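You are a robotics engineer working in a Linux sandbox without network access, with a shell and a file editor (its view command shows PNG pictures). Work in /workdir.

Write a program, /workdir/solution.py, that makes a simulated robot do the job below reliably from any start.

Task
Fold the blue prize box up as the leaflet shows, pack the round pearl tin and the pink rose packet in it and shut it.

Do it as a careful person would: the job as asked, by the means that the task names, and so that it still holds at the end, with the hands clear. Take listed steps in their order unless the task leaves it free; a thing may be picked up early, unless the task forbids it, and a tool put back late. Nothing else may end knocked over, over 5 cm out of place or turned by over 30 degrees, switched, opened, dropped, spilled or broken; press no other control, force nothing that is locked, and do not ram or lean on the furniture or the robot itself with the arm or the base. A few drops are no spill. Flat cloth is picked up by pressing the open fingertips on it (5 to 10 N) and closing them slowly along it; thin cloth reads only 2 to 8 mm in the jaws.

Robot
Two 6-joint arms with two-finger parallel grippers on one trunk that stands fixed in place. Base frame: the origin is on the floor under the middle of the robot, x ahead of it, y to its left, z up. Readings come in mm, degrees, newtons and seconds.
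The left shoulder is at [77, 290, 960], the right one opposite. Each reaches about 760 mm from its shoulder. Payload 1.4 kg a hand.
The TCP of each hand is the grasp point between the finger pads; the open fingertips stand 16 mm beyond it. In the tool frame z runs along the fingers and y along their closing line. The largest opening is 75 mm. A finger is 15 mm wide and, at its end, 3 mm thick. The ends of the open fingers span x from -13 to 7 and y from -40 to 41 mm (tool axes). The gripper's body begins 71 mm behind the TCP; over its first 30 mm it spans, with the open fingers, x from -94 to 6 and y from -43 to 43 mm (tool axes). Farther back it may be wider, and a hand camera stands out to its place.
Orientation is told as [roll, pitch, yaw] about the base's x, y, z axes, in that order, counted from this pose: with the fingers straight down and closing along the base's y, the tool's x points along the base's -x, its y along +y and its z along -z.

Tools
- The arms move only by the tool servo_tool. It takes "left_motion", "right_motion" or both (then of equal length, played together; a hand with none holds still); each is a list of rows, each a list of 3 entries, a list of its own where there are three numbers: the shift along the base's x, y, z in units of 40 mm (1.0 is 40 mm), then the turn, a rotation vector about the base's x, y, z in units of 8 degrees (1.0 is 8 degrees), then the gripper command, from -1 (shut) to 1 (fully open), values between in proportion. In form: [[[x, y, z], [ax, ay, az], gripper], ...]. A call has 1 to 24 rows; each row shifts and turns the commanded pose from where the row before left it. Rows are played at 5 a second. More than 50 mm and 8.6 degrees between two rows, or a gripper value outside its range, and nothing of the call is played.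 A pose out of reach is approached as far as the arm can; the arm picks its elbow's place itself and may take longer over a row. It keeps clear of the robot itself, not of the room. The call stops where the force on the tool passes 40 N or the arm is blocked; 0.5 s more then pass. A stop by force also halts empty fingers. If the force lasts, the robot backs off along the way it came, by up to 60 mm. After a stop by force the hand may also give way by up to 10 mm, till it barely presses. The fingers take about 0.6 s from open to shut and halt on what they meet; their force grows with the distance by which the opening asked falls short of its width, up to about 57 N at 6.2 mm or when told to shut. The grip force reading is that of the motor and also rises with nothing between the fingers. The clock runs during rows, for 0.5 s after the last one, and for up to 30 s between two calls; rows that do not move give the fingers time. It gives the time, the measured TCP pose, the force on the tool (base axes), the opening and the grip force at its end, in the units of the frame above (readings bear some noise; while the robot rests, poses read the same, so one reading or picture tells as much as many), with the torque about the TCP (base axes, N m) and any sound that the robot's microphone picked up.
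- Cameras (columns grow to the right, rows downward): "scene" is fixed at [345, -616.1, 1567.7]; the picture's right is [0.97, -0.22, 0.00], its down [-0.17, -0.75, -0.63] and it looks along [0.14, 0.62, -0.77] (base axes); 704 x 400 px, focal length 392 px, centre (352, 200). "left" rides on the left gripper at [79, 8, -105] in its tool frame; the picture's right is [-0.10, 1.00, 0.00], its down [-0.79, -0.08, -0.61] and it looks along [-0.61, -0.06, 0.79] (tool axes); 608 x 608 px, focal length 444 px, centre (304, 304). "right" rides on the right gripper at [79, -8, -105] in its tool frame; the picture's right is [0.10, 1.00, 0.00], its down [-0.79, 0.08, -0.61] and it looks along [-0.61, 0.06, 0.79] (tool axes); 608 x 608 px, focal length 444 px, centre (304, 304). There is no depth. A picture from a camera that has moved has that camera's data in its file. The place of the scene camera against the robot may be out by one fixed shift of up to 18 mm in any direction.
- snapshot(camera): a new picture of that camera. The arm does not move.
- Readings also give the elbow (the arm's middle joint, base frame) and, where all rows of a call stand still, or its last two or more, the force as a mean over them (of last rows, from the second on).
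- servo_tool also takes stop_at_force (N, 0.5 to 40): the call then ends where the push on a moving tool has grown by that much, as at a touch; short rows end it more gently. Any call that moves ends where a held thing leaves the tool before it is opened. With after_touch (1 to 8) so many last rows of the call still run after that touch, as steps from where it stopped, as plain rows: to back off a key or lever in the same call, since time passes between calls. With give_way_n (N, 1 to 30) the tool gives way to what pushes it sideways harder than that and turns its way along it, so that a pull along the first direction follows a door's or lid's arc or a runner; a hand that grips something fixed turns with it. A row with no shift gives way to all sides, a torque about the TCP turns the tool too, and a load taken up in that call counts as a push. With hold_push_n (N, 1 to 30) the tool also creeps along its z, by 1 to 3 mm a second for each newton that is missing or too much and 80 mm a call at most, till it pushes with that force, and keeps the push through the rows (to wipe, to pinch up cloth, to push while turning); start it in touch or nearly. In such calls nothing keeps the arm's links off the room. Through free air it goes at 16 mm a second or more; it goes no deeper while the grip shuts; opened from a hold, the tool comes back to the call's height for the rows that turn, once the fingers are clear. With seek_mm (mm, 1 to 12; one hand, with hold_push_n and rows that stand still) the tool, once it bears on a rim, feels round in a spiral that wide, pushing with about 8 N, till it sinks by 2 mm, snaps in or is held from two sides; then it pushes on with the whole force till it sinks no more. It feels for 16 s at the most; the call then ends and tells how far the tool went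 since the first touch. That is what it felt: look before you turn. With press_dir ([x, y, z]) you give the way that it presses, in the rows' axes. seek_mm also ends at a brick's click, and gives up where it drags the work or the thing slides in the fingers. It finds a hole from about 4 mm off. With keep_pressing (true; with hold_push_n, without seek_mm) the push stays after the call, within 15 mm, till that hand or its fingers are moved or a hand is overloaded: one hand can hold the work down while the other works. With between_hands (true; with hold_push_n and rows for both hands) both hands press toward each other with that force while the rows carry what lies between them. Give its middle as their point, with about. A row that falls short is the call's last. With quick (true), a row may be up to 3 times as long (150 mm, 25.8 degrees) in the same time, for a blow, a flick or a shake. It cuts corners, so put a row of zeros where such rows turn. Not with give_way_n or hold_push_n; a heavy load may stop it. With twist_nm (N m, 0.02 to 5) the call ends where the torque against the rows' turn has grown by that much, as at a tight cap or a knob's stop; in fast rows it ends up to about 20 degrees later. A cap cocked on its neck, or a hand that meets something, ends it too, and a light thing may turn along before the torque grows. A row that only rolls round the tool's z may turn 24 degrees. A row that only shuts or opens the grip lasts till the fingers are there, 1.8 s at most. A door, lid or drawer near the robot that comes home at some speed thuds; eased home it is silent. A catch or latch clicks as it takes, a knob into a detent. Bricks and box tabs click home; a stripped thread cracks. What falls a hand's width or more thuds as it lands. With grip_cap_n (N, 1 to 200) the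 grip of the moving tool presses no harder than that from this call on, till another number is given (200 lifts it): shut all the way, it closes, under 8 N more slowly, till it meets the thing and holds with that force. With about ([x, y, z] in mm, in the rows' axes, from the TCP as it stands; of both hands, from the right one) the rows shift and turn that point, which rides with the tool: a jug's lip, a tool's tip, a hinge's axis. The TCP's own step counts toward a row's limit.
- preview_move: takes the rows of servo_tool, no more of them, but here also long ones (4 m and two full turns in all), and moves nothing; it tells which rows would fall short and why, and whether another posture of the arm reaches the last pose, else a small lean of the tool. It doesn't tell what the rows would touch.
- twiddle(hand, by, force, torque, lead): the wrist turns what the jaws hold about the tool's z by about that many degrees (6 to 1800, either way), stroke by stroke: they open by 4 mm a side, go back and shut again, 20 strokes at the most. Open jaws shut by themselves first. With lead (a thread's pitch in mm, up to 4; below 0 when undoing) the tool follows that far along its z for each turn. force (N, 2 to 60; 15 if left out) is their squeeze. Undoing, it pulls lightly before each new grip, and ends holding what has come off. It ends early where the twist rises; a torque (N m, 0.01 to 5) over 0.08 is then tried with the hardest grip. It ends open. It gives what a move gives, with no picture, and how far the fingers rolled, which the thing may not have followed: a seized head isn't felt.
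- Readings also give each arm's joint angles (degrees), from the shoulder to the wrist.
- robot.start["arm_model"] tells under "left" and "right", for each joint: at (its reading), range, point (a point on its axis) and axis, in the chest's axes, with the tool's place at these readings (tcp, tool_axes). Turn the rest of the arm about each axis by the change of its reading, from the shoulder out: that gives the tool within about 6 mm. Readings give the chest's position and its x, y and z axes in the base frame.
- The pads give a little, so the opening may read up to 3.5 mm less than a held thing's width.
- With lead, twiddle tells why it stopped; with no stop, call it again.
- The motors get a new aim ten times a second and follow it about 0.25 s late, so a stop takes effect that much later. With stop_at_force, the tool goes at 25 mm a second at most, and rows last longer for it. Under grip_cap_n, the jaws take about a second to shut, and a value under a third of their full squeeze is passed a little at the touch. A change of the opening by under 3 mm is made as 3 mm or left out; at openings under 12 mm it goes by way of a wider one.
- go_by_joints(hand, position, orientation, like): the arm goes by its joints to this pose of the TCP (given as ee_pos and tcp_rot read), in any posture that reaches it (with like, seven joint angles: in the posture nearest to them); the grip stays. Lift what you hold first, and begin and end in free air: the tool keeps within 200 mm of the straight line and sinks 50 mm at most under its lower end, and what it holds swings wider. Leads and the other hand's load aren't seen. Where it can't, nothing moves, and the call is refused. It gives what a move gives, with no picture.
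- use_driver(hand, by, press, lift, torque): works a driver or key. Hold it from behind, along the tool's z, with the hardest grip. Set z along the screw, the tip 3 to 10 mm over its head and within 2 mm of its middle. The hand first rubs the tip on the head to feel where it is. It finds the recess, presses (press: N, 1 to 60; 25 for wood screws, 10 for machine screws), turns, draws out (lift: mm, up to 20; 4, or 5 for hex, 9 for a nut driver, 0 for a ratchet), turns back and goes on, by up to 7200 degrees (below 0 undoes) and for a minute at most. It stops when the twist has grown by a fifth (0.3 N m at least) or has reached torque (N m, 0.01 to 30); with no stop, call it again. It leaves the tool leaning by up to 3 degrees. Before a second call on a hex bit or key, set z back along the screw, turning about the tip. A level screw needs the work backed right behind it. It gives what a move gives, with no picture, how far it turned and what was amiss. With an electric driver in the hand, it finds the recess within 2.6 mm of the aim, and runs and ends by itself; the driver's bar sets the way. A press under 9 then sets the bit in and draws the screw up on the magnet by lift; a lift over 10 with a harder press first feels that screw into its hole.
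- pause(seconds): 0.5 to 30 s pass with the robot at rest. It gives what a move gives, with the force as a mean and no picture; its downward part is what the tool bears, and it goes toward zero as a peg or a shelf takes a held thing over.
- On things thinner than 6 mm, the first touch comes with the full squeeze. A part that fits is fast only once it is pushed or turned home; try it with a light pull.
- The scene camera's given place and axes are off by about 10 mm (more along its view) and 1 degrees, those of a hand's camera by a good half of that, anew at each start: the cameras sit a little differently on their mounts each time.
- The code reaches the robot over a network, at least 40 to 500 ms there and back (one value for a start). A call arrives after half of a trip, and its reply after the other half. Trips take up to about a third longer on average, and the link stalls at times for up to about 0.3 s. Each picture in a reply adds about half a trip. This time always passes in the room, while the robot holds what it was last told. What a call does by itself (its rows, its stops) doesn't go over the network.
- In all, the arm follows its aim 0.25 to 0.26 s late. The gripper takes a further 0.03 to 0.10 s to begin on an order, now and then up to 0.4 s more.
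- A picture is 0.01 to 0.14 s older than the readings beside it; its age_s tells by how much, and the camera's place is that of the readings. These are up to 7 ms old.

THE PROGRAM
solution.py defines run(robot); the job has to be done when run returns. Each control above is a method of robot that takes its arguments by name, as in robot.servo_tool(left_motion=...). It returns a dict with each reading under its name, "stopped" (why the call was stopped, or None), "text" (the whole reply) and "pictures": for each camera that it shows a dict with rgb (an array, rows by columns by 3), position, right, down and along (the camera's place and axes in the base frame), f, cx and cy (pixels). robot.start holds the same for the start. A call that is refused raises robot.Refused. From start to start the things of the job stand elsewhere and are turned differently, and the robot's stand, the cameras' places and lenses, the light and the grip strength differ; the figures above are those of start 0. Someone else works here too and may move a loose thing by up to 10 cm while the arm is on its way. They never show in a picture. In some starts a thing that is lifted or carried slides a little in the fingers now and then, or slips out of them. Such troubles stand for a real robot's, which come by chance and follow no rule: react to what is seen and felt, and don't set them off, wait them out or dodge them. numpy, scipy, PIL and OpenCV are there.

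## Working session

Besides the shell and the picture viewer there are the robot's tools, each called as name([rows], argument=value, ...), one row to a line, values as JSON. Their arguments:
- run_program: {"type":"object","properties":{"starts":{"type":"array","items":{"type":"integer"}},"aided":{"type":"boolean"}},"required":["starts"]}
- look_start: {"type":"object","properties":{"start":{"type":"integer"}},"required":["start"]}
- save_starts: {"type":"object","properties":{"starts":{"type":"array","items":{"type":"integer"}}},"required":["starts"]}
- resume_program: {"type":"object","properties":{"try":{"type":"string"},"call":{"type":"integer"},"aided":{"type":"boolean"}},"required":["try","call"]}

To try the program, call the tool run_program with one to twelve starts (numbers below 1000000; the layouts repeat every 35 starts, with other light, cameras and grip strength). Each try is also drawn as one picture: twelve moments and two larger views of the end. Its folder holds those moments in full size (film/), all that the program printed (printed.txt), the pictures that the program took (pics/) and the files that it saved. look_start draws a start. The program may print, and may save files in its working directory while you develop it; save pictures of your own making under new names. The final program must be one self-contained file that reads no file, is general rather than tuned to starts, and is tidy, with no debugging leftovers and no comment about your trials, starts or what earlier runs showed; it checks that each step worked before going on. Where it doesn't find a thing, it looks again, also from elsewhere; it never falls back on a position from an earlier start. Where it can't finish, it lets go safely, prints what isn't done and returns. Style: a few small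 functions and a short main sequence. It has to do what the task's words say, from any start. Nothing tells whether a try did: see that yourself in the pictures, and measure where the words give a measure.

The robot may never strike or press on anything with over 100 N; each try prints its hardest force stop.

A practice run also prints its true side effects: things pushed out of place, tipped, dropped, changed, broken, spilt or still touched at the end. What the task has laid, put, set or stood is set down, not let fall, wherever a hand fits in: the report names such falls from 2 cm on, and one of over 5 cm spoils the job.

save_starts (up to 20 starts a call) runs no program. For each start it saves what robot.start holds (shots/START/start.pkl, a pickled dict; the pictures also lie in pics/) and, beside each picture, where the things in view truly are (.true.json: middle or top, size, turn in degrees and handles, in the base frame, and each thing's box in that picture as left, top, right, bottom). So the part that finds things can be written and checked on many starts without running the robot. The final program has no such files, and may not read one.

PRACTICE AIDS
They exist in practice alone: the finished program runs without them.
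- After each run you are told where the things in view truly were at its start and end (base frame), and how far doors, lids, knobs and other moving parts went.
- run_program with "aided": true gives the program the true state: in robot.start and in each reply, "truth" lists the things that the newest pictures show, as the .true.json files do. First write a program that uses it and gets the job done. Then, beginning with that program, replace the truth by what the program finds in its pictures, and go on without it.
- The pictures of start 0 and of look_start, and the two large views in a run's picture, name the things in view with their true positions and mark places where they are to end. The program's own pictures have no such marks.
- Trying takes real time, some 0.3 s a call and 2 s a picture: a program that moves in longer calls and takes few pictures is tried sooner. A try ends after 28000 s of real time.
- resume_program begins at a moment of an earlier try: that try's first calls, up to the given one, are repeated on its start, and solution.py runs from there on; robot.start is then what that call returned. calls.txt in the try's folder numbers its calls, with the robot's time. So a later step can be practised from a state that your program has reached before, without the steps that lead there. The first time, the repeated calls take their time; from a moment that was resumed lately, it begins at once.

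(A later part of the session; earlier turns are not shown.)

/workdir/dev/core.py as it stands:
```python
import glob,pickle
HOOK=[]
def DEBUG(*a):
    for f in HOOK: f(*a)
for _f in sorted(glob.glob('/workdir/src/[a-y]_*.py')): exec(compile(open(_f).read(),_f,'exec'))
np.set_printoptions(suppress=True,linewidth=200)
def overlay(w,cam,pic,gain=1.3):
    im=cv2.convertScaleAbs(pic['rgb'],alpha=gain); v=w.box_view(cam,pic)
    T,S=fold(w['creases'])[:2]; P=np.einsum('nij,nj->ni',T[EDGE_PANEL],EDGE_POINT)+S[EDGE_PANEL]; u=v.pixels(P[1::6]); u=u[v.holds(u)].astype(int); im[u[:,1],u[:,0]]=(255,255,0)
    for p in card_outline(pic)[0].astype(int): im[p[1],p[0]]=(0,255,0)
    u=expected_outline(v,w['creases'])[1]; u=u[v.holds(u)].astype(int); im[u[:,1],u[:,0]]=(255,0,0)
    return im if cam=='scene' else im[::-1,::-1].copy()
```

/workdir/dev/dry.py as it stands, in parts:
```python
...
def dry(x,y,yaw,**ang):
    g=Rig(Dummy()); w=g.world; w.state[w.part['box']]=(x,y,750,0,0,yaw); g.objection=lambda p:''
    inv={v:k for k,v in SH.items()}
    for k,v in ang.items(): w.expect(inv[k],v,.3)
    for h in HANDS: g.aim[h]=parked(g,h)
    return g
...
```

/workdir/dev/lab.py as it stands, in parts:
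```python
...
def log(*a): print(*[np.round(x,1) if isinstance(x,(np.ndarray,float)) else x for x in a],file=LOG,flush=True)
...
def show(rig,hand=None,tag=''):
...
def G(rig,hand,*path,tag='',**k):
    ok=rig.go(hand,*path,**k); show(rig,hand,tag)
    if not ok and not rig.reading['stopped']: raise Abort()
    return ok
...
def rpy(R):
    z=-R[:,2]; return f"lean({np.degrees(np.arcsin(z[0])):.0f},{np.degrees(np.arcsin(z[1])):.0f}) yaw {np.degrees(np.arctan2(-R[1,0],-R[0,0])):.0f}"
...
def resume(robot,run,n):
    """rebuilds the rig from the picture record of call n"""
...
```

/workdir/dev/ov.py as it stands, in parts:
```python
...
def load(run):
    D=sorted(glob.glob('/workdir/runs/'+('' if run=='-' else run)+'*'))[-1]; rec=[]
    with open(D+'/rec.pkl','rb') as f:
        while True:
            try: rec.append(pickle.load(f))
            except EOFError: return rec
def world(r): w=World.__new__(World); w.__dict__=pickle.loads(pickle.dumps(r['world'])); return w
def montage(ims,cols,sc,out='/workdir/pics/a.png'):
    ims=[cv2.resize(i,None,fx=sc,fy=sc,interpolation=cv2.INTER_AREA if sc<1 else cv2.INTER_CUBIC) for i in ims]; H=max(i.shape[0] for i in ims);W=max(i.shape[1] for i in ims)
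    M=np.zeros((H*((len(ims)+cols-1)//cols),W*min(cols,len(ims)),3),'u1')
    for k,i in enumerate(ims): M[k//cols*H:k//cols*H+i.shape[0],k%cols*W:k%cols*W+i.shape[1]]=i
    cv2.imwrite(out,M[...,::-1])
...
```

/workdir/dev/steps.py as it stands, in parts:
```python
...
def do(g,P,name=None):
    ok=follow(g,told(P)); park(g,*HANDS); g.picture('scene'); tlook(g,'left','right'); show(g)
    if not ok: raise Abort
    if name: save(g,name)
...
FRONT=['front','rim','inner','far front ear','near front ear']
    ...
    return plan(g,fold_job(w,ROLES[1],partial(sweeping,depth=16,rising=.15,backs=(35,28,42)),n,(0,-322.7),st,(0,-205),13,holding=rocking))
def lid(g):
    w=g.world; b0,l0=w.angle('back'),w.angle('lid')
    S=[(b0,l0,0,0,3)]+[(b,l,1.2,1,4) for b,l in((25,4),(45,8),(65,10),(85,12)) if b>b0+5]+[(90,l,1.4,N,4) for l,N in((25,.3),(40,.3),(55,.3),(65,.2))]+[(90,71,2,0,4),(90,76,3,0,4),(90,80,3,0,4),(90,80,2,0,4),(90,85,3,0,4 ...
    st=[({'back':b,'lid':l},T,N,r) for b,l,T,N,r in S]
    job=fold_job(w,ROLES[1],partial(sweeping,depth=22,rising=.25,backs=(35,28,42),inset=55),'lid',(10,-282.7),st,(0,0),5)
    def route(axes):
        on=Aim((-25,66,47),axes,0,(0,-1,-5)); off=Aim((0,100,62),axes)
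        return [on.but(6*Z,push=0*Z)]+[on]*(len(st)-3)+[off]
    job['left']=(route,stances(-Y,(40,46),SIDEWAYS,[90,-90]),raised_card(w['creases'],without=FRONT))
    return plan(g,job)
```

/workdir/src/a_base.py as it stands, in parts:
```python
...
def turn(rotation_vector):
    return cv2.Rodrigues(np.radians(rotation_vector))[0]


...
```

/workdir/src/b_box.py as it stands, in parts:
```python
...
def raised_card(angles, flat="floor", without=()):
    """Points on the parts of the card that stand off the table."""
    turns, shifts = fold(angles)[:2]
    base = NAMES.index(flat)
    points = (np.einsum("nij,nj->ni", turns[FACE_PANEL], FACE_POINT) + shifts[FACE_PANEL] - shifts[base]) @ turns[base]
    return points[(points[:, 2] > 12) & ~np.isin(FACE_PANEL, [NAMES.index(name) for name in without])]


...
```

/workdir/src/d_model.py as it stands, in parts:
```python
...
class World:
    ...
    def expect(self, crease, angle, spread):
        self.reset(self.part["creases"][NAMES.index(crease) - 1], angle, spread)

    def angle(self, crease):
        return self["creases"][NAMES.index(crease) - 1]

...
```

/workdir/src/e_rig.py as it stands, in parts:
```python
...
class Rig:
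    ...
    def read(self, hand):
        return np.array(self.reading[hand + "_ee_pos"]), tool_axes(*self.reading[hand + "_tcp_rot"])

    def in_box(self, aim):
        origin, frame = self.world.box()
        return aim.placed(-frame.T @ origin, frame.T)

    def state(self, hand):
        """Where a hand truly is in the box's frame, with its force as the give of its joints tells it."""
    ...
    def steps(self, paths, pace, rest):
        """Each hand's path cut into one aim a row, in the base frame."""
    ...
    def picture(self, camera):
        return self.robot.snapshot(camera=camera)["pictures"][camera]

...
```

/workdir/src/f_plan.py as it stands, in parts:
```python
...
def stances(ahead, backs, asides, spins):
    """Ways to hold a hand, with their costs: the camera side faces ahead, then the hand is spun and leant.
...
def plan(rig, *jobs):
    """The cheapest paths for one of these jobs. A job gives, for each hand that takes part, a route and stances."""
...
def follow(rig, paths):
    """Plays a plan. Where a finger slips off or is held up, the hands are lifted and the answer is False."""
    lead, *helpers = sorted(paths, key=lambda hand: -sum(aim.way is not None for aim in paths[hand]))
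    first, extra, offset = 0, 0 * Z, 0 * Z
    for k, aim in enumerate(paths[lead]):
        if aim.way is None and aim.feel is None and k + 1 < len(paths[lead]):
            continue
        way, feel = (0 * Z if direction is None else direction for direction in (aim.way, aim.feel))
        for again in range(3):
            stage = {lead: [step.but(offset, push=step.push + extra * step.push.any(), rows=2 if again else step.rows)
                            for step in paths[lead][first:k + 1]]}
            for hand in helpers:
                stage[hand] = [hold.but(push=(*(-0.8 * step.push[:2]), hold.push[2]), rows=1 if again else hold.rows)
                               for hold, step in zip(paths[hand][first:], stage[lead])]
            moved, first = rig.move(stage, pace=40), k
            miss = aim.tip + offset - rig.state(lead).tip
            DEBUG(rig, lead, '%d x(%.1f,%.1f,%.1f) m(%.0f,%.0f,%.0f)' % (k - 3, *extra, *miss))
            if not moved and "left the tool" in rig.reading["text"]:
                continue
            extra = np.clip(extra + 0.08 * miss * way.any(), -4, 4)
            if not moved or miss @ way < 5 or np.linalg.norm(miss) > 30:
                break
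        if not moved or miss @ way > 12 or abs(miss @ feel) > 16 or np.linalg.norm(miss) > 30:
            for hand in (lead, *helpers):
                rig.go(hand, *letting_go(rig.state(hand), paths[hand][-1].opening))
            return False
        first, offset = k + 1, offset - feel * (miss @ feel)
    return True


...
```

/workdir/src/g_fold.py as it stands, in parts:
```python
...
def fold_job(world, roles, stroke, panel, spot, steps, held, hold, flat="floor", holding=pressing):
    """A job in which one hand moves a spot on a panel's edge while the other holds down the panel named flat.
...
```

View /workdir/pics/a.png

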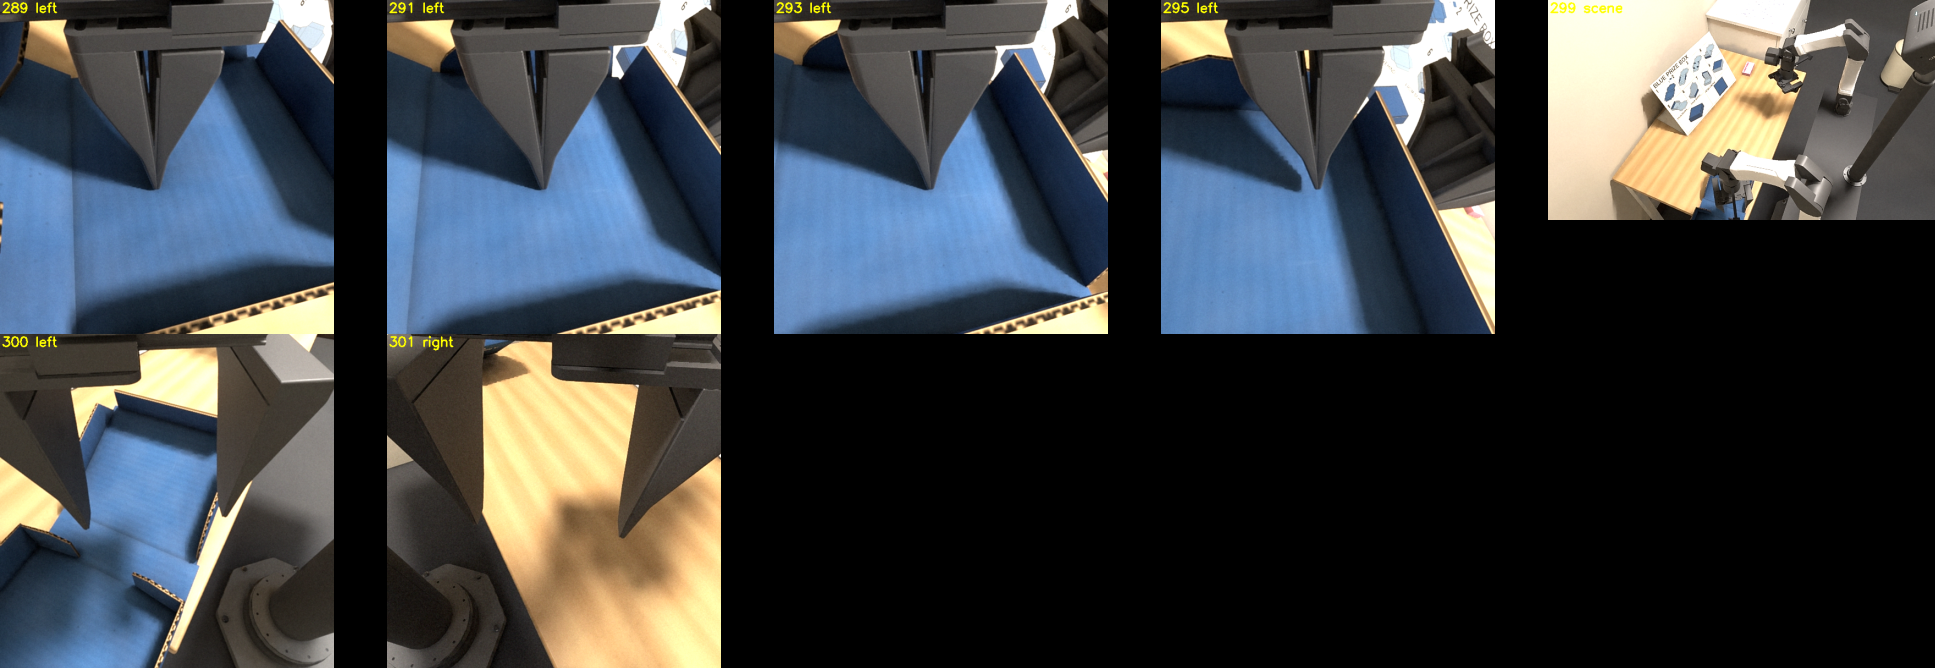

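```bash
cd /workdir; python3 - <<'E'
s=open('dev/steps.py').read()
s=s[:s.index('def lid(g)')]
s+='''def back(g,top=35,hy=20):
    w=g.world; b0,l0=w.angle('back'),w.angle('lid')
    S=[(b0,l0,0,0,3)]+[(b,l,1.2,1,4) for b,l in((25,4),(45,8),(65,10),(85,12)) if b>b0+5]+[(90,25,1.2,.2,4),(90,top,1.2,.2,4),(90,top,1.2,.2,20)]+[(b,l,.5,0,3) for b,l in((75,28),(60,20))]
    st=[({'back':b,'lid':l},T,N,r) for b,l,T,N,r in S]
    return plan(g,fold_job(w,ROLES[1],partial(sweeping,depth=22,rising=.25,backs=(35,28,42),inset=22),'lid',(0,-282.7),st,(0,hy),10))
def lid(g):
    w=g.world; b0,l0=w.angle('back'),w.angle('lid')
    S=[(b0,l0,0,0,3),((b0+90)/2,l0+3,.7,.3,4),(90,l0+8,1.4,.6,4)]+[(90,l,1.9,N,4) for l,N in((42,.8),(55,.8),(65,.5))]+[(90,71,2.5,0,4),(90,76,3.5,0,4),(90,80,3.5,0,4),(90,80,2.5,0,4),(90,85,3,0,4),(90,90,4,0,4),(90,90,9,0,15)]
    st=[({'back':b,'lid':l},T,N,r) for b,l,T,N,r in S]
    job=fold_job(w,ROLES[1],partial(sweeping,depth=60,rising=.25,backs=(62,55,68),inset=70),'lid',(0,-282.7),st,(0,0),5)
    def route(axes):
        on=Aim((0,65,53),axes,0,(0,-1,-9)); off=Aim((0,100,62),axes)
        return [on.but(6*Z,push=0*Z)]+[on]*(len(st)-3)+[off]
    job['left']=(route,stances(-Y,(40,43),SIDEWAYS,[0]),raised_card(w['creases'],without=FRONT))
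    return plan(g,job)
'''
open('dev/steps.py','w').write(s)
E
cat > dev/t2.py <<'E'
from dry import *
import steps; steps.plan=explain
for x,y in((350,90),(400,90),(400,0)):
    g=dry(x,y,0,FS=89,NS=91,FFE=90,NFE=90,FBE=85,NBE=85,front=90,rim=81,inner=98,FW=95,NW=95,flap=91,back=13)
    for top,hy in ((35,20),(40,25),(45,30),(40,10)): print(x,y,top,hy,steps.back(g,top,hy))
    g.world.expect('back',55,1); g.world.expect('lid',20,1); print(steps.lid(g))
steps.plan=lambda g,j:j
j=steps.lid(g); r,ch,c=j['right']
for a in r(ch[0][1]): print(a.tip.round(),rpy(a.axes),a.push.round(1))
E
cd dev; python3 t2.py
```

```text
    left lean(-0,30) yaw -0 card=-6@2 q4=37@7 lead=39@1
    left lean(-15,29) yaw 8 card=-7@2 lead=34@1 q3=38@1
350 90 35 20 r:15 l:0
    left lean(-0,30) yaw -0 card=-9@2 q4=37@7 lead=40@1
    left lean(-0,40) yaw -127 card=-9@2 q6=24@0 table=31@1
350 90 40 25 r:14 l:0
    left lean(-30,26) yaw 16 card=-10@1 cbody=6@1 q3=22@1
    left lean(-15,29) yaw 8 card=-11@1 lead=34@1 q3=38@1
350 90 45 30 r:14 l:0
    left lean(-15,38) yaw -16 card=-9@2 table=27@1 lead=32@1
    left lean(-30,26) yaw 16 card=-10@2 cbody=6@1 q3=24@1
350 90 40 10 r:14 l:0
r:17 l:12 maxgap 65 cost 1.0 (-0,-51)-0 | (-0,40)90
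    left lean(-0,30) yaw -0 card=-6@2 q4=35@7 lead=37@1
    left lean(-15,29) yaw 8 card=-7@2 lead=32@1 table=42@1
400 90 35 20 r:11 l:0
    left lean(-0,30) yaw -0 card=-9@2 q4=35@7 lead=38@1
    left lean(-0,30) yaw -27 card=-11@2 q4=35@7 lead=39@1
400 90 40 25 r:11 l:0
    left lean(-30,26) yaw 16 card=-10@1 lead=24@1 table=33@1
    left lean(-15,29) yaw 8 card=-11@1 lead=32@1 table=42@1
400 90 45 30 r:11 l:0
    left lean(-15,38) yaw -16 card=-11@3 table=27@1 lead=30@1
    left lean(-30,26) yaw 16 card=-11@3 lead=23@1 table=33@1
400 90 40 10 r:11 l:0
r:12 l:10 maxgap 63 cost 1.0 (-0,-51)-0 | (-0,40)90
    left lean(-0,30) yaw -0 card=-6@2 lead=33@1 q4=37@7
    left lean(-15,29) yaw 8 card=-7@2 lead=26@1 table=42@1
400 0 35 20 r:15 l:0
    left lean(-0,30) yaw -0 card=-9@2 lead=33@1 q4=37@7
    left lean(-0,40) yaw -127 card=-9@2 lead=25@1 table=31@1
400 0 40 25 r:15 l:0
    left lean(-30,26) yaw 16 card=-10@1 lead=19@1 table=33@1
    left lean(-15,29) yaw 8 card=-11@1 lead=27@1 table=42@1
400 0 45 30 r:15 l:0
    left lean(-15,38) yaw -16 card=-9@2 lead=24@1 table=27@1
    left lean(-30,26) yaw 16 card=-10@2 lead=18@1 table=33@1
400 0 40 10 r:15 l:0
r:20 l:8 maxgap 65 cost 1.3 (-0,-51)-0 | (10,39)90
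[   0. -144.  130.] lean(-0,-51) yaw -0 [0. 0. 0.]
[   0. -142.  122.] lean(-0,-51) yaw -0 [-0. -0. -0.]
[   0. -133.  122.] lean(-0,-51) yaw -0 [0. 0. 0.]
[  0. -91. 131.] lean(-0,-45) yaw -0 [ 0.   0.9 -0.5]
[  0. -45. 125.] lean(-0,-39) yaw -0 [ 0.   1.2 -1.5]
[  0. -29. 113.] lean(-0,-36) yaw -0 [ 0.   1.1 -2.4]
[  0. -16.  99.] lean(-0,-34) yaw -0 [ 0.   0.6 -2.6]
[ 0. -9. 87.] lean(-0,-32) yaw -0 [ 0.   0.5 -2.5]
[ 0. -5. 79.] lean(-0,-32) yaw -0 [ 0.   1.1 -3.1]
[ 0. -3. 72.] lean(-0,-31) yaw -0 [ 0.   1.1 -4.4]
[ 0. -2. 66.] lean(-0,-31) yaw -0 [ 0.   0.8 -4.5]
[ 0. -2. 66.] lean(-0,-31) yaw -0 [ 0.   0.6 -3.2]
[ 0. -1. 59.] lean(-0,-31) yaw -0 [ 0.   0.3 -3.9]
[ 0. -0. 52.] lean(-0,-31) yaw -0 [ 0.   0.  -5.2]
[ 0. -0. 52.] lean(-0,-31) yaw -0 [  0.    0.  -11.7]
[ 0. -0. 67.] lean(-0,-31) yaw -0 [0. 0. 0.]
[  0. -20.  87.] lean(-0,-31) yaw -0 [0. 0. 0.]
```

```bash
cd /workdir; python3 - <<'E'
s=open('dev/steps.py').read()
s=s[:s.index('def back(g')]
s+='''def lid(g):
    w=g.world; b0,l0=w.angle('back'),w.angle('lid')
    S=[(b0,l0,0,0,3)]+[(b,l0+l,1.2,1,4) for b,l in((25,4),(45,8),(65,10),(85,12)) if b>b0+5]+[(90,l,1.4,N,4) for l,N in((28,.3),(42,.4),(52,.5))]
    n=len(S); S+=[(90,52,1.4,.5,1)]*4+[(90,62,1.8,0,4),(90,71,2,0,4),(90,76,2.5,0,4),(90,80,2.5,0,4),(90,80,2,0,4),(90,85,3,0,4),(90,90,4,0,4),(90,90,9,0,15)]
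    st=[({'back':b,'lid':l},T,N,r) for b,l,T,N,r in S]
    job=fold_job(w,ROLES[1],partial(sweeping,depth=22,rising=.25,backs=(35,28,42),inset=55),'lid',(10,-282.7),st,(0,0),5)
    def route(axes):
        place=Aim((-91.5,48,33),axes,36); on=place.but(opening=0,push=-3*Z); guide=Aim((-40,71,57),axes)
        return [place,place.but(opening=0,rows=5)]+[on]*n+[place.but(opening=25,rows=4),Aim((-91.5,88,66),axes,25),guide.but(17*Y)]+[guide]*5+[guide.but(30*Y+5*Z)]
    job['left']=(route,stances(-Y,(50,45,54),[0],[180]),raised_card(w['creases'],without=FRONT+['near side']))
    return plan(g,job)
'''
open('dev/steps.py','w').write(s)
s=open('src/f_plan.py').read()
s=s.replace("hold.but(push=(*(-0.8 * step.push[:2]), hold.push[2])","hold.but(push=(*(-0.8 * step.push[:2] * hold.push.any()), hold.push[2])")
open('src/f_plan.py','w').write(s)
E
cat > dev/t2.py <<'E'
from dry import *
import steps; steps.plan=explain
for x,y in((350,90),(400,90),(400,0),(350,0),(430,50)):
    g=dry(x,y,0,FS=89,NS=91,FFE=90,NFE=90,FBE=85,NBE=85,front=90,rim=81,inner=98,FW=95,NW=95,flap=91,back=13)
    print(x,y,steps.lid(g))
E
cd dev; python3 t2.py
cat > ../solution.py <<'E'
import sys; sys.path.insert(0,'/workdir/dev')
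from steps import *
@guarded
def run(robot):
    g=resume(robot,'047',274); w=g.world
    HOOK.append(lambda g,h,t: int(t.split()[0]) in (10,14,16,17,18,20,22) and g.picture('right'))
    do(g,lid(g))
E
```

```text
350 90 r:14 l:3 maxgap 71 cost 1.1 (-0,-35)-0 | (-0,50)-90
400 90 r:11 l:3 maxgap 71 cost 1.4 (-10,-34)-6 | (-0,50)-90
400 0 r:15 l:3 maxgap 71 cost 0.9 (-0,-35)-0 | (-0,45)-90
350 0 r:15 l:3 maxgap 71 cost 0.9 (-0,-35)-0 | (-0,50)-90
430 50 r:11 l:3 maxgap 71 cost 1.3 (-10,-34)-6 | (-0,45)-90
```

resume_program(try="047_start15", call=274, aided=true)

```text
start 15: the program ran to its end; ended at 567 s after 20 calls; force stops 0; side effects: none; picture: runs/049_start15/film.png
truly, at the start (base frame, mm): blue prize box middle [461.0, -76.0, 751.0], turned -175.0 degrees; round pearl tin middle [360.0, 229.0, 760.0], turned 10.0 degrees; blue prize box inside top [461.0, -78.0, 753.0], turned -175.0 degrees; pink rose packet middle [588.0, -475.0, 760.0], turned -86.0 degrees; blue prize box right back ear middle [355.0, -191.0, 751.0], turned to 0.0 degrees (shut 90.0, open 0.0); blue prize box right front ear middle [337.0, 21.0, 751.0], turned to -0.0 degrees (shut 90.0, open 0.0); blue prize box right lid wing middle [375.0, -294.0, 751.0], turned to 0.0 degrees (shut 90.0, open 0.0); blue prize box right side middle [346.0, -86.0, 751.0], turned to 0.0 degrees (shut 90.0, open 0.0); blue prize box back wall middle [470.0, -181.0, 751.0], turned to -0.0 degrees (shut 90.0, open 0.0); blue prize box lid middle [479.0, -281.0, 751.0], turned to 0.0 degrees (shut 90.0, open 0.0); blue prize box wall top middle [449.0, 57.0, 751.0], turned to -0.0 degrees (shut 90.0, open 0.0); blue prize box inner wall middle [447.0, 84.0, 751.0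], turned to 0.0 degrees (shut 90.0, open 0.0); blue prize box front wall middle [452.0, 30.0, 751.0], turned to -0.0 degrees (shut 90.0, open 0.0); blue prize box lid flap middle [488.0, -377.0, 751.0], turned to 0.0 degrees (shut 90.0, open 0.0); blue prize box left back ear middle [585.0, -170.0, 751.0], turned to 0.0 degrees (shut 90.0, open 0.0); blue prize box left lid wing middle [585.0, -275.0, 751.0], turned to 0.0 degrees (shut 90.0, open 0.0)
truly, at the end (base frame, mm): blue prize box middle [406.0, 168.0, 751.0], turned -179.0 degrees; round pearl tin middle [356.0, 275.0, 760.0], turned 3.0 degrees; blue prize box inside top [406.0, 166.0, 753.0], turned -179.0 degrees; pink rose packet middle [588.0, -475.0, 760.0], turned -86.0 degrees; blue prize box wall top middle [405.0, 246.0, 800.0], turned to 81.4 degrees (shut 90.0, open 0.0); blue prize box front wall middle [405.0, 249.0, 776.0], turned to 89.5 degrees (shut 90.0, open 0.0); blue prize box inner wall middle [405.0, 242.0, 777.0], turned to 97.6 degrees (shut 90.0, open 0.0); blue prize box right side middle [315.0, 166.0, 776.0], turned to 89.9 degrees (shut 90.0, open 0.0); blue prize box left side middle [498.0, 169.0, 776.0], turned to 88.8 degrees (shut 90.0, open 0.0); blue prize box right back ear middle [343.0, 87.0, 776.0], turned to 86.4 degrees (shut 90.0, open 0.0); blue prize box right lid wing middle [322.0, 28.0, 864.0], turned to 92.0 degrees (shut 90.0, open 0.0); blue prize box back wall middle [408.0, 69.0, 769.0], turned to 44.7 degrees (shut 90.0, open 0.0); blue prize box left back ear middle [472.0, 88.0, 776.0], turned to 85.3 degrees (shut 90.0, open 0.0); blue prize box lid middle [408.0, 14.0, 852.0], turned to 15.9 degrees (shut 90.0, open 0.0); blue prize box lid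 flap middle [409.0, -6.0, 928.0], turned to 90.9 degrees (shut 90.0, open 0.0); blue prize box left lid wing middle [494.0, 30.0, 864.0], turned to 94.6 degrees (shut 90.0, open 0.0)
truly, parts that move: blue prize box right back ear turns from 90 (shut) to 0 (open) degrees: 0 at the start, 0 to 90.1 on the way, 86.4 at the end; blue prize box right front ear turns from 90 (shut) to 0 (open) degrees: -0 at the start, -0 to -0 on the way, -0 at the end; blue prize box right lid wing turns from 90 (shut) to 0 (open) degrees: 0 at the start, 0 to 92.1 on the way, 92 at the end; blue prize box right side turns from 90 (shut) to 0 (open) degrees: 0 at the start, 0 to 90 on the way, 89.9 at the end; blue prize box back wall turns from 90 (shut) to 0 (open) degrees: -0 at the start, -0 to 90.5 on the way, 44.7 at the end; blue prize box lid turns from 90 (shut) to 0 (open) degrees: 0 at the start, -2.5 to 34.3 on the way, 15.9 at the end; blue prize box wall top turns from 90 (shut) to 0 (open) degrees: -0 at the start, -0 to 81.4 on the way, 81.4 at the end; blue prize box inner wall turns from 90 (shut) to 0 (open) degrees: 0 at the start, 0 to 97.8 on the way, 97.6 at the end
```

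```bash
cd /workdir; bash dev/L; cd dev; python3 ov.py - 5 0.55 raw
```

```text
plan r lean(-0,-42) yaw -0 l lean(-0,50) yaw -90
276 3 x(0,0,0.0) m(7,-1,4) r(3,-268,18) front=90 rim=81 inner=98 back=11 lid=-2 flap=91 FS=89 FFE=90 FBE=83 FW=95 NS=90 NFE=83 NBE=84 NW=92 x=407 y=95 yaw=-2
277 4 x(0,0,0.0) m(2,-4,-1) r(8,-248,72) back=24 lid=3 y=97
278 5 x(0.1,-0.3,-0.1) m(2,-6,2) r(8,-197,132) back=42 lid=10 NBE=86
279 6 x(0.3,-0.8,0.1) m(2,0,5) r(8,-140,165) back=60 lid=12 FBE=87 NBE=88
280 7 x(0.4,-0.8,0.6) m(0,0,6) r(10,-79,142) back=83 lid=9 FBE=89
281 8 x(0.5,-0.7,1.0) m(1,2,3) r(9,-40,135) back=90 lid=22 NBE=90
282 9 x(0.6,-0.6,1.2) m(1,4,-2) r(9,-22,126) lid=34
283 10 x(0.6,-0.3,1.0) m(1,15,-14) r(9,-22,126)
285 10 x(0.7,1,-0.1) m(0,13,-14) r(10,-19,126) y=99
287 10 x(0.8,2,-1.2) m(0,13,-14) r(10,-19,126)
share left 0.1
share right 0.0
look 294 [-10.1 -74.6 -2.6]
294 front=90 rim=81 inner=98 back=45 lid=16 flap=91 FS=89 FFE=90 FBE=85 FW=95 NS=90 NFE=83 NBE=86 NW=92 x=406 y=168
ABORT 
```

View /workdir/pics/a.png

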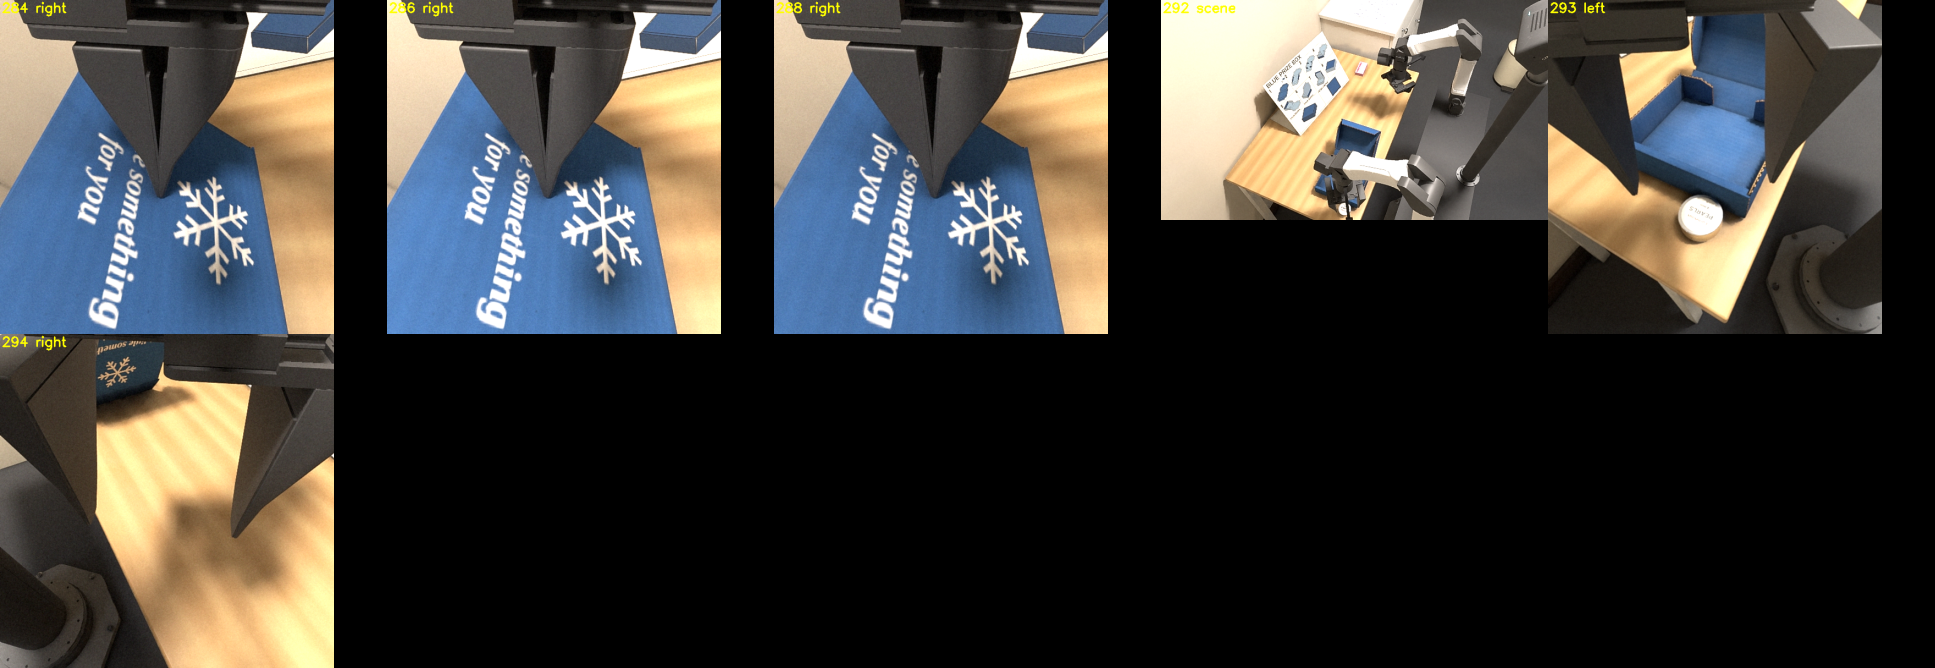

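```bash
cd /workdir; ls runs/049_start15/film; tail -22 runs/049_start15/calls.txt | cut -c1-100; python3 -c "
import cv2,glob
print(cv2.imread(sorted(glob.glob('runs/049_start15/film/*'))[5]).shape)"
```

```text
00_537s.png
01_537s.png
02_566s.png
03_566s.png
04_566s.png
05_566s.png
06_566s.png
07_566s.png
08_566s.png
09_566s.png
10_567s.png
11_567s.png
273 537.0 s snapshot
274 537.4 s snapshot
275 538.5 s preview_move
276 543.9 s servo_tool
277 545.5 s servo_tool
278 547.1 s servo_tool
279 548.7 s servo_tool
280 550.4 s servo_tool
281 551.9 s servo_tool
282 553.5 s servo_tool
283 555.0 s servo_tool
284 555.2 s snapshot
285 556.5 s servo_tool
286 556.7 s snapshot
287 558.0 s servo_tool
288 558.2 s snapshot
289 560.1 s servo_tool
290 562.0 s servo_tool
291 565.5 s servo_tool
292 565.7 s snapshot
293 566.1 s snapshot
294 566.5 s snapshot
(400, 640, 3)
```

View /workdir/runs/049_start15/film.png

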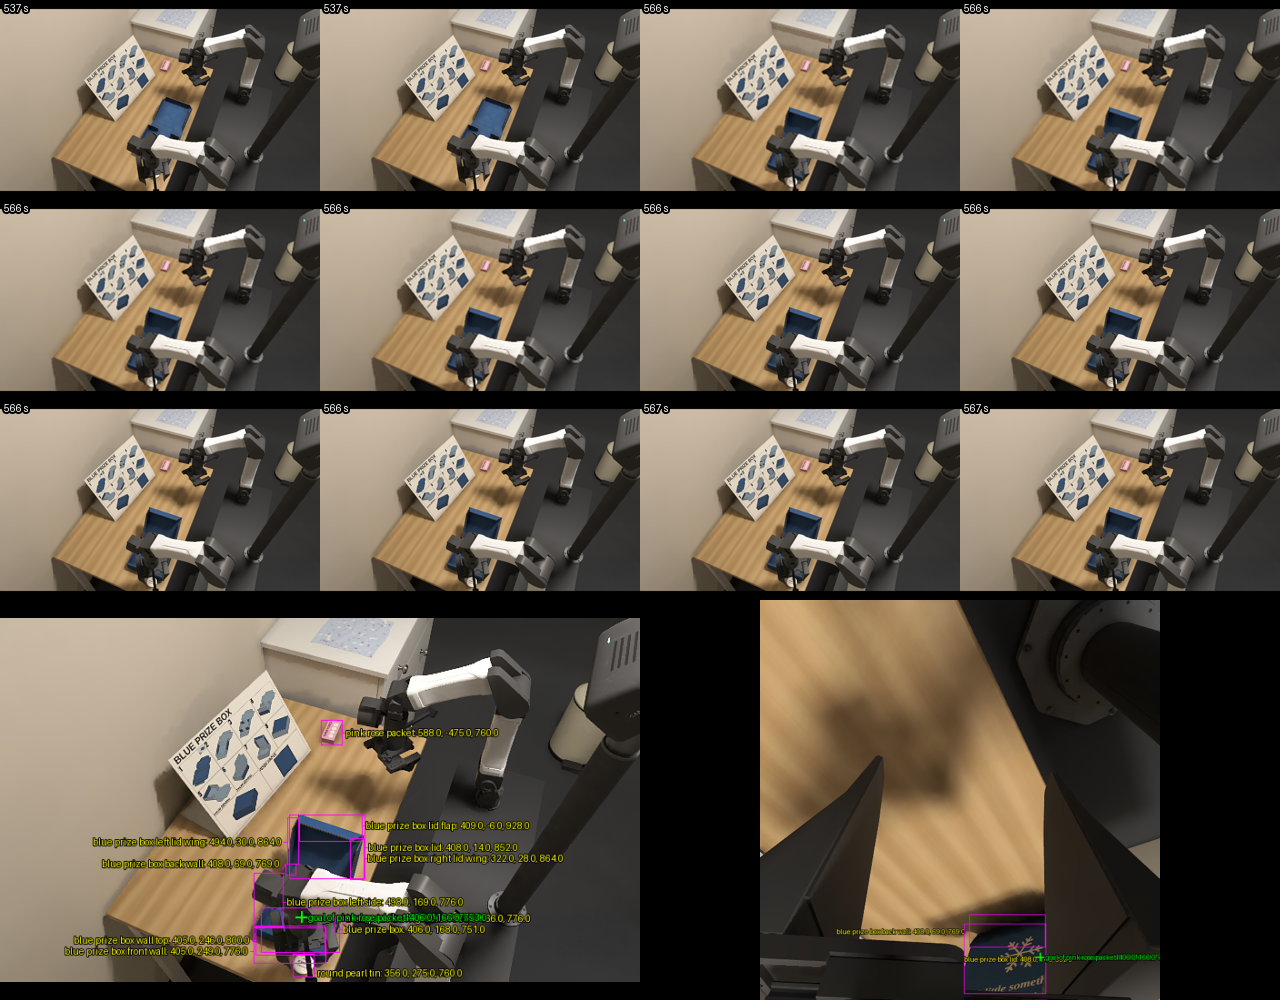

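```bash
cd /workdir; cat > solution.py <<'E'
import sys; sys.path.insert(0,'/workdir/dev')
from steps import *
@guarded
def run(robot):
    g=resume(robot,'049',288); w=g.world
    g.picture('scene'); g.picture('left'); show(g,['left','right']); L=g.in_box(g.aim['left']); R=g.in_box(g.aim['right'])
    log(rpy(g.state('left').axes), g.state('left').push, g.state('right').push)
    G(g,'right',R.but(push=(0,1.5,-5),rows=4)); G(g,'right',R.but(push=(0,2,-8),rows=4)); g.picture('scene'); g.picture('left')
    G(g,'left',L.but(opening=25,push=0*Z,rows=4)); G(g,'left',L.but(vec(0,45,33),opening=25,push=0*Z,rows=4)); g.picture('scene'); g.picture('left'); show(g,['left','right'])
E
```

```text
(no output)
```

resume_program(try="049_start15", call=288, aided=true)

```text
start 15: the program ran to its end; ended at 567 s after 10 calls; force stops 0; side effects: prize box lid is still touched; picture: runs/050_start15/film.png
truly, at the start (base frame, mm): blue prize box middle [461.0, -76.0, 751.0], turned -175.0 degrees; round pearl tin middle [360.0, 229.0, 760.0], turned 10.0 degrees; blue prize box inside top [461.0, -78.0, 753.0], turned -175.0 degrees; pink rose packet middle [588.0, -475.0, 760.0], turned -86.0 degrees; blue prize box right back ear middle [355.0, -191.0, 751.0], turned to 0.0 degrees (shut 90.0, open 0.0); blue prize box right front ear middle [337.0, 21.0, 751.0], turned to -0.0 degrees (shut 90.0, open 0.0); blue prize box right lid wing middle [375.0, -294.0, 751.0], turned to 0.0 degrees (shut 90.0, open 0.0); blue prize box right side middle [346.0, -86.0, 751.0], turned to 0.0 degrees (shut 90.0, open 0.0); blue prize box back wall middle [470.0, -181.0, 751.0], turned to -0.0 degrees (shut 90.0, open 0.0); blue prize box lid middle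 [479.0, -281.0, 751.0], turned to 0.0 degrees (shut 90.0, open 0.0); blue prize box wall top middle [449.0, 57.0, 751.0], turned to -0.0 degrees (shut 90.0, open 0.0); blue prize box inner wall middle [447.0, 84.0, 751.0], turned to 0.0 degrees (shut 90.0, open 0.0); blue prize box front wall middle [452.0, 30.0, 751.0], turned to -0.0 degrees (shut 90.0, open 0.0); blue prize box lid flap middle [488.0, -377.0, 751.0], turned to 0.0 degrees (shut 90.0, open 0.0); blue prize box left back ear middle [585.0, -170.0, 751.0], turned to 0.0 degrees (shut 90.0, open 0.0); blue prize box left lid wing middle [585.0, -275.0, 751.0], turned to 0.0 degrees (shut 90.0, open 0.0)
truly, at the end (base frame, mm): blue prize box middle [406.0, 122.0, 751.0], turned 179.0 degrees; round pearl tin middle [360.0, 231.0, 760.0], turned 9.0 degrees; blue prize box inside top [406.0, 121.0, 753.0], turned 179.0 degrees; pink rose packet middle [588.0, -475.0, 760.0], turned -86.0 degrees; blue prize box lid middle [405.0, 88.0, 860.0], turned to 37.5 degrees (shut 90.0, open 0.0); blue prize box wall top middle [407.0, 201.0, 800.0], turned to 81.6 degrees (shut 90.0, open 0.0); blue prize box right side middle [314.0, 124.0, 776.0], turned to 89.8 degrees (shut 90.0, open 0.0); blue prize box back wall middle [405.0, 41.0, 776.0], turned to 90.5 degrees (shut 90.0, open 0.0); blue prize box right lid wing middle [319.0, 106.0, 851.0], turned to 92.0 degrees (shut 90.0, open 0.0); blue prize box lid flap middle [406.0, 153.0, 912.0], turned to 74.6 degrees (shut 90.0, open 0.0); blue prize box inner wall middle [407.0, 197.0, 777.0], turned to 97.4 degrees (shut 90.0, open 0.0); blue prize box front wall middle [407.0, 204.0, 776.0], turned to 89.5 degrees (shut 90.0, open 0.0); blue prize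 box left back ear middle [470.0, 43.0, 776.0], turned to 90.0 degrees (shut 90.0, open 0.0); blue prize box right back ear middle [340.0, 45.0, 776.0], turned to 90.0 degrees (shut 90.0, open 0.0); blue prize box left side middle [498.0, 121.0, 776.0], turned to 88.8 degrees (shut 90.0, open 0.0); box leaflet middle [748.0, -184.0, 883.0], turned -99.0 degrees
truly, parts that move: blue prize box right back ear turns from 90 (shut) to 0 (open) degrees: 0 at the start, 0 to 90.1 on the way, 90 at the end; blue prize box right front ear turns from 90 (shut) to 0 (open) degrees: -0 at the start, -0 to -0 on the way, -0 at the end; blue prize box right lid wing turns from 90 (shut) to 0 (open) degrees: 0 at the start, 0 to 92.1 on the way, 92 at the end; blue prize box right side turns from 90 (shut) to 0 (open) degrees: 0 at the start, 0 to 90 on the way, 89.8 at the end; blue prize box back wall turns from 90 (shut) to 0 (open) degrees: -0 at the start, -0 to 90.5 on the way, 90.5 at the end; blue prize box lid turns from 90 (shut) to 0 (open) degrees: 0 at the start, -2.5 to 37.5 on the way, 37.5 at the end; blue prize box wall top turns from 90 (shut) to 0 (open) degrees: -0 at the start, -0 to 81.6 on the way, 81.6 at the end; blue prize box inner wall turns from 90 (shut) to 0 (open) degrees: 0 at the start, 0 to 97.8 on the way, 97.4 at the end
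```

```bash
cd /workdir; bash dev/L; cd dev; python3 - <<'E'
from ov import *
R=load('-'); ims=[]
for r in R:
    im=r['pic']['rgb']
    ims.append(cv2.resize(im[180:400,250:470],(608,608),interpolation=cv2.INTER_CUBIC) if r['cam']=='scene' else cv2.convertScaleAbs(im[::-1,::-1],alpha=1.4))
montage(ims[::2]+ims[1::2],3,.8)
E
```

```text
290 l(-90,48,34) o 2.1 r(10,-19,126) front=90 rim=81 inner=98 back=90 lid=34 flap=91 FS=89 FFE=90 FBE=90 FW=95 NS=90 NFE=83 NBE=90 NW=92 x=408 y=99 yaw=-2
lean(-0,51) yaw -90 [-0.2 -4. -6.8] [ 0.7 6.3 -8. ]
291 r(10,-19,127)
292 r(10,-19,126)
295 l(-97,51,31) y=107 yaw=0
296 l(-88,94,68) lid=38 flap=74 x=406 y=122
298 l(-88,94,68) r(3,-11,100)
```

View /workdir/pics/a.png

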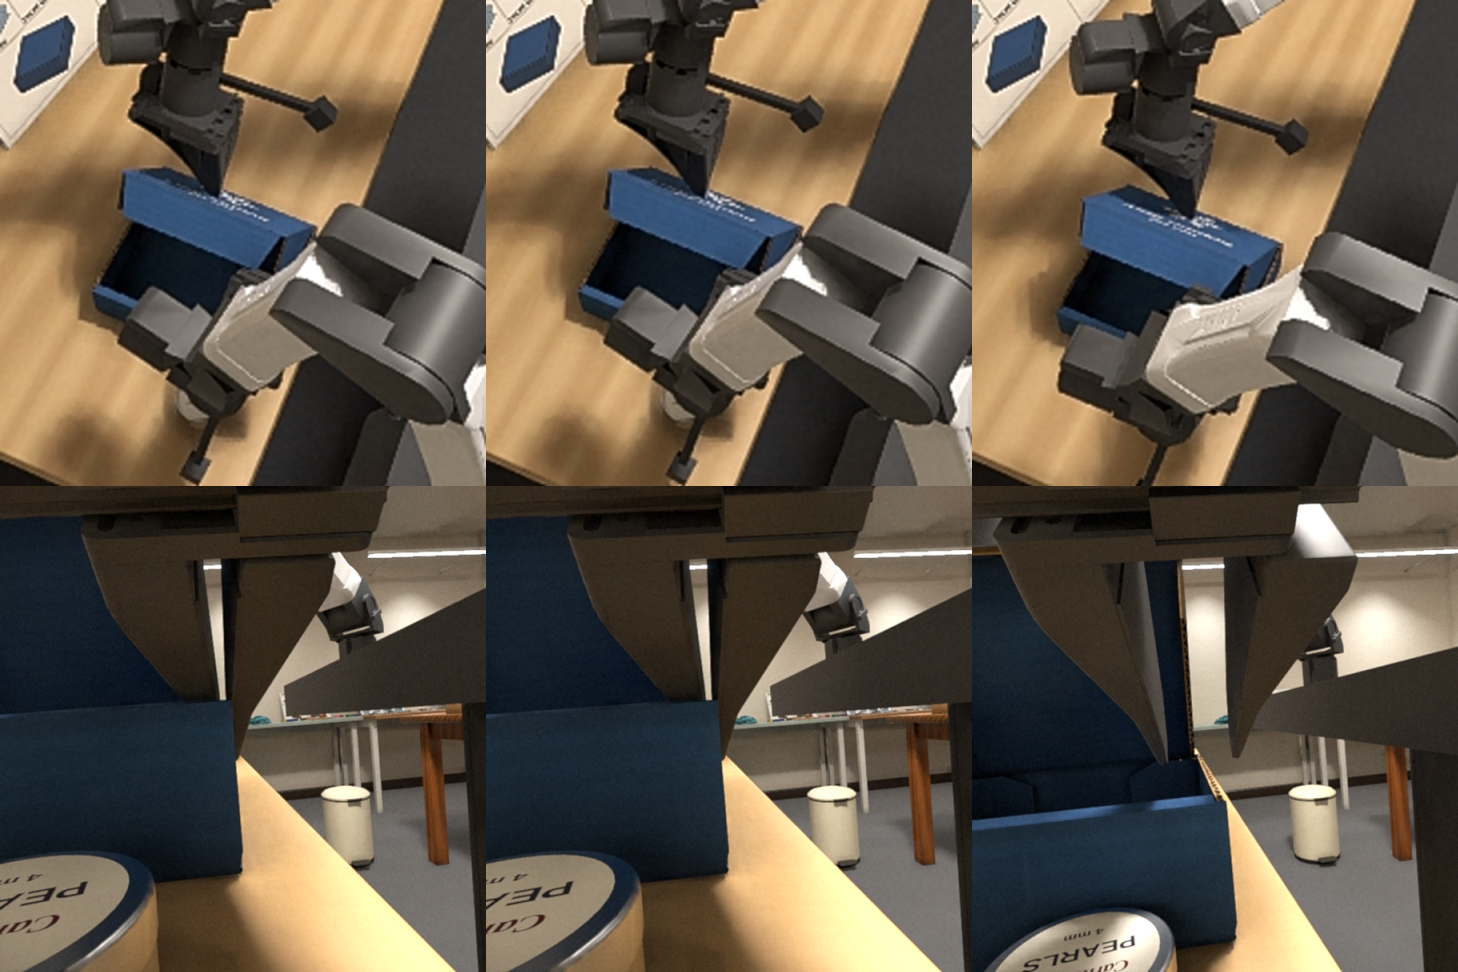

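```bash
cd /workdir; python3 - <<'E'
s=open('dev/steps.py').read()
s=s[:s.index('def lid(g')]
s+='''def lid(g):
    w=g.world; b0,l0=w.angle('back'),w.angle('lid')
    S=[(b0,l0,0,0,3)]+[(b,l0+l,1.2,1,4) for b,l in((25,4),(45,8),(65,10),(85,12)) if b>b0+5]+[(90,26,1.6,.7,4)]
    n=len(S); S+=[(90,26,1.6,.7,1)]*2+[(90,42,1.8,.6,4),(90,58,1.8,.4,4),(90,68,2.5,0,4),(90,74,3.5,0,4),(90,80,3.5,0,4),(90,80,2.5,0,4),(90,85,3,0,4),(90,90,4,0,4),(90,90,9,0,15)]
    st=[({'back':b,'lid':l},T,N,r) for b,l,T,N,r in S]
    job=fold_job(w,ROLES[1],partial(sweeping,depth=22,rising=.25,backs=(35,28,42),inset=70),'lid',(0,-282.7),st,(0,0),5)
    def route(axes):
        def jaws(y,z,opening,lean,**k):
            t=turn(-lean*X); return Aim(vec(0,y,z)-t@Y*opening/2,t@axes,opening,**k)
        place=Aim((0,78,26),axes,40); on=place.but(opening=0,push=-3*Z); guide=jaws(83,33,27,45,push=-.1*Z)
        return [place,place.but(opening=0,rows=5)]+[on]*n+[jaws(83,28,27,4,push=-.1*Z,rows=3),guide]+[guide]*5+[jaws(118,42,27,45)]
    job['left']=(route,stances(-Y,[0],SIDEWAYS[:5],[90,-90]),raised_card(w['creases'],without=FRONT))
    return plan(g,job)
'''
open('dev/steps.py','w').write(s)
E
cd dev; python3 t2.py
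cat > ../solution.py <<'E'
import sys; sys.path.insert(0,'/workdir/dev')
from steps import *
@guarded
def run(robot):
    g=resume(robot,'047',274); w=g.world
    HOOK.append(lambda g,h,t: int(t.split()[0]) in (10,12,13,14,15,16,19) and g.picture('left'))
    do(g,lid(g))
E
```

```text
350 90 r:13 l:5 maxgap 45
400 90 r:12 l:4 maxgap 43
400 0 r:16 l:4 maxgap 43
350 0 r:15 l:5 maxgap 45
430 50 r:12 l:4 maxgap 43
```

resume_program(try="047_start15", call=274, aided=true)

```text
start 15: the program ran to its end; ended at 581 s after 34 calls; force stops 0; side effects: none; picture: runs/051_start15/film.png
truly, at the start (base frame, mm): blue prize box middle [461.0, -76.0, 751.0], turned -175.0 degrees; round pearl tin middle [360.0, 229.0, 760.0], turned 10.0 degrees; blue prize box inside top [461.0, -78.0, 753.0], turned -175.0 degrees; pink rose packet middle [588.0, -475.0, 760.0], turned -86.0 degrees; blue prize box right back ear middle [355.0, -191.0, 751.0], turned to 0.0 degrees (shut 90.0, open 0.0); blue prize box right front ear middle [337.0, 21.0, 751.0], turned to -0.0 degrees (shut 90.0, open 0.0); blue prize box right lid wing middle [375.0, -294.0, 751.0], turned to 0.0 degrees (shut 90.0, open 0.0); blue prize box right side middle [346.0, -86.0, 751.0], turned to 0.0 degrees (shut 90.0, open 0.0); blue prize box back wall middle [470.0, -181.0, 751.0], turned to -0.0 degrees (shut 90.0, open 0.0); blue prize box lid middle [479.0, -281.0, 751.0], turned to 0.0 degrees (shut 90.0, open 0.0); blue prize box wall top middle [449.0, 57.0, 751.0], turned to -0.0 degrees (shut 90.0, open 0.0); blue prize box inner wall middle [447.0, 84.0, 751.0], turned to 0.0 degrees (shut 90.0, open 0.0); blue prize box front wall middle [452.0, 30.0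, 751.0], turned to -0.0 degrees (shut 90.0, open 0.0); blue prize box lid flap middle [488.0, -377.0, 751.0], turned to 0.0 degrees (shut 90.0, open 0.0); blue prize box left back ear middle [585.0, -170.0, 751.0], turned to 0.0 degrees (shut 90.0, open 0.0); blue prize box left lid wing middle [585.0, -275.0, 751.0], turned to 0.0 degrees (shut 90.0, open 0.0)
truly, at the end (base frame, mm): blue prize box middle [406.0, 118.0, 751.0], turned 176.0 degrees; round pearl tin middle [360.0, 230.0, 760.0], turned 10.0 degrees; blue prize box inside top [406.0, 116.0, 753.0], turned 176.0 degrees; pink rose packet middle [588.0, -475.0, 760.0], turned -86.0 degrees; blue prize box wall top middle [412.0, 196.0, 800.0], turned to 80.4 degrees (shut 90.0, open 0.0); blue prize box front wall middle [412.0, 200.0, 776.0], turned to 89.5 degrees (shut 90.0, open 0.0); blue prize box inner wall middle [412.0, 193.0, 777.0], turned to 98.6 degrees (shut 90.0, open 0.0); blue prize box right side middle [314.0, 125.0, 776.0], turned to 89.5 degrees (shut 90.0, open 0.0); blue prize box right lid wing middle [313.0, 30.0, 868.0], turned to 92.0 degrees (shut 90.0, open 0.0); blue prize box lid flap middle [399.0, 24.0, 940.0], turned to 93.0 degrees (shut 90.0, open 0.0); blue prize box left side middle [498.0, 111.0, 776.0], turned to 88.8 degrees (shut 90.0, open 0.0); blue prize box lid middle [397.0, 5.0, 865.0], turned to 39.6 degrees (shut 90.0, open 0.0); blue prize box back wall middle [398.0, 21.0, 770.0], turned to 49.9 degrees (shut 90.0, open 0.0); blue prize box left lid wing middle [484.0, 17.0, 868.0], turned to 94.6 degrees (shut 90.0, open 0.0); blue prize box left back ear middle [465.0, 33.0, 776.0], turned to 86.0 degrees (shut 90.0, open 0.0)
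truly, parts that move: blue prize box right back ear turns from 90 (shut) to 0 (open) degrees: 0 at the start, 0 to 90.1 on the way, 86.6 at the end; blue prize box right front ear turns from 90 (shut) to 0 (open) degrees: -0 at the start, -0 to -0 on the way, -0 at the end; blue prize box right lid wing turns from 90 (shut) to 0 (open) degrees: 0 at the start, 0 to 92.1 on the way, 92 at the end; blue prize box right side turns from 90 (shut) to 0 (open) degrees: 0 at the start, 0 to 89.8 on the way, 89.5 at the end; blue prize box back wall turns from 90 (shut) to 0 (open) degrees: -0 at the start, -0 to 90.5 on the way, 49.9 at the end; blue prize box lid turns from 90 (shut) to 0 (open) degrees: 0 at the start, -1.3 to 69.6 on the way, 39.6 at the end; blue prize box wall top turns from 90 (shut) to 0 (open) degrees: -0 at the start, -0 to 81.3 on the way, 80.4 at the end; blue prize box inner wall turns from 90 (shut) to 0 (open) degrees: 0 at the start, 0 to 99.6 on the way, 98.6 at the end
```

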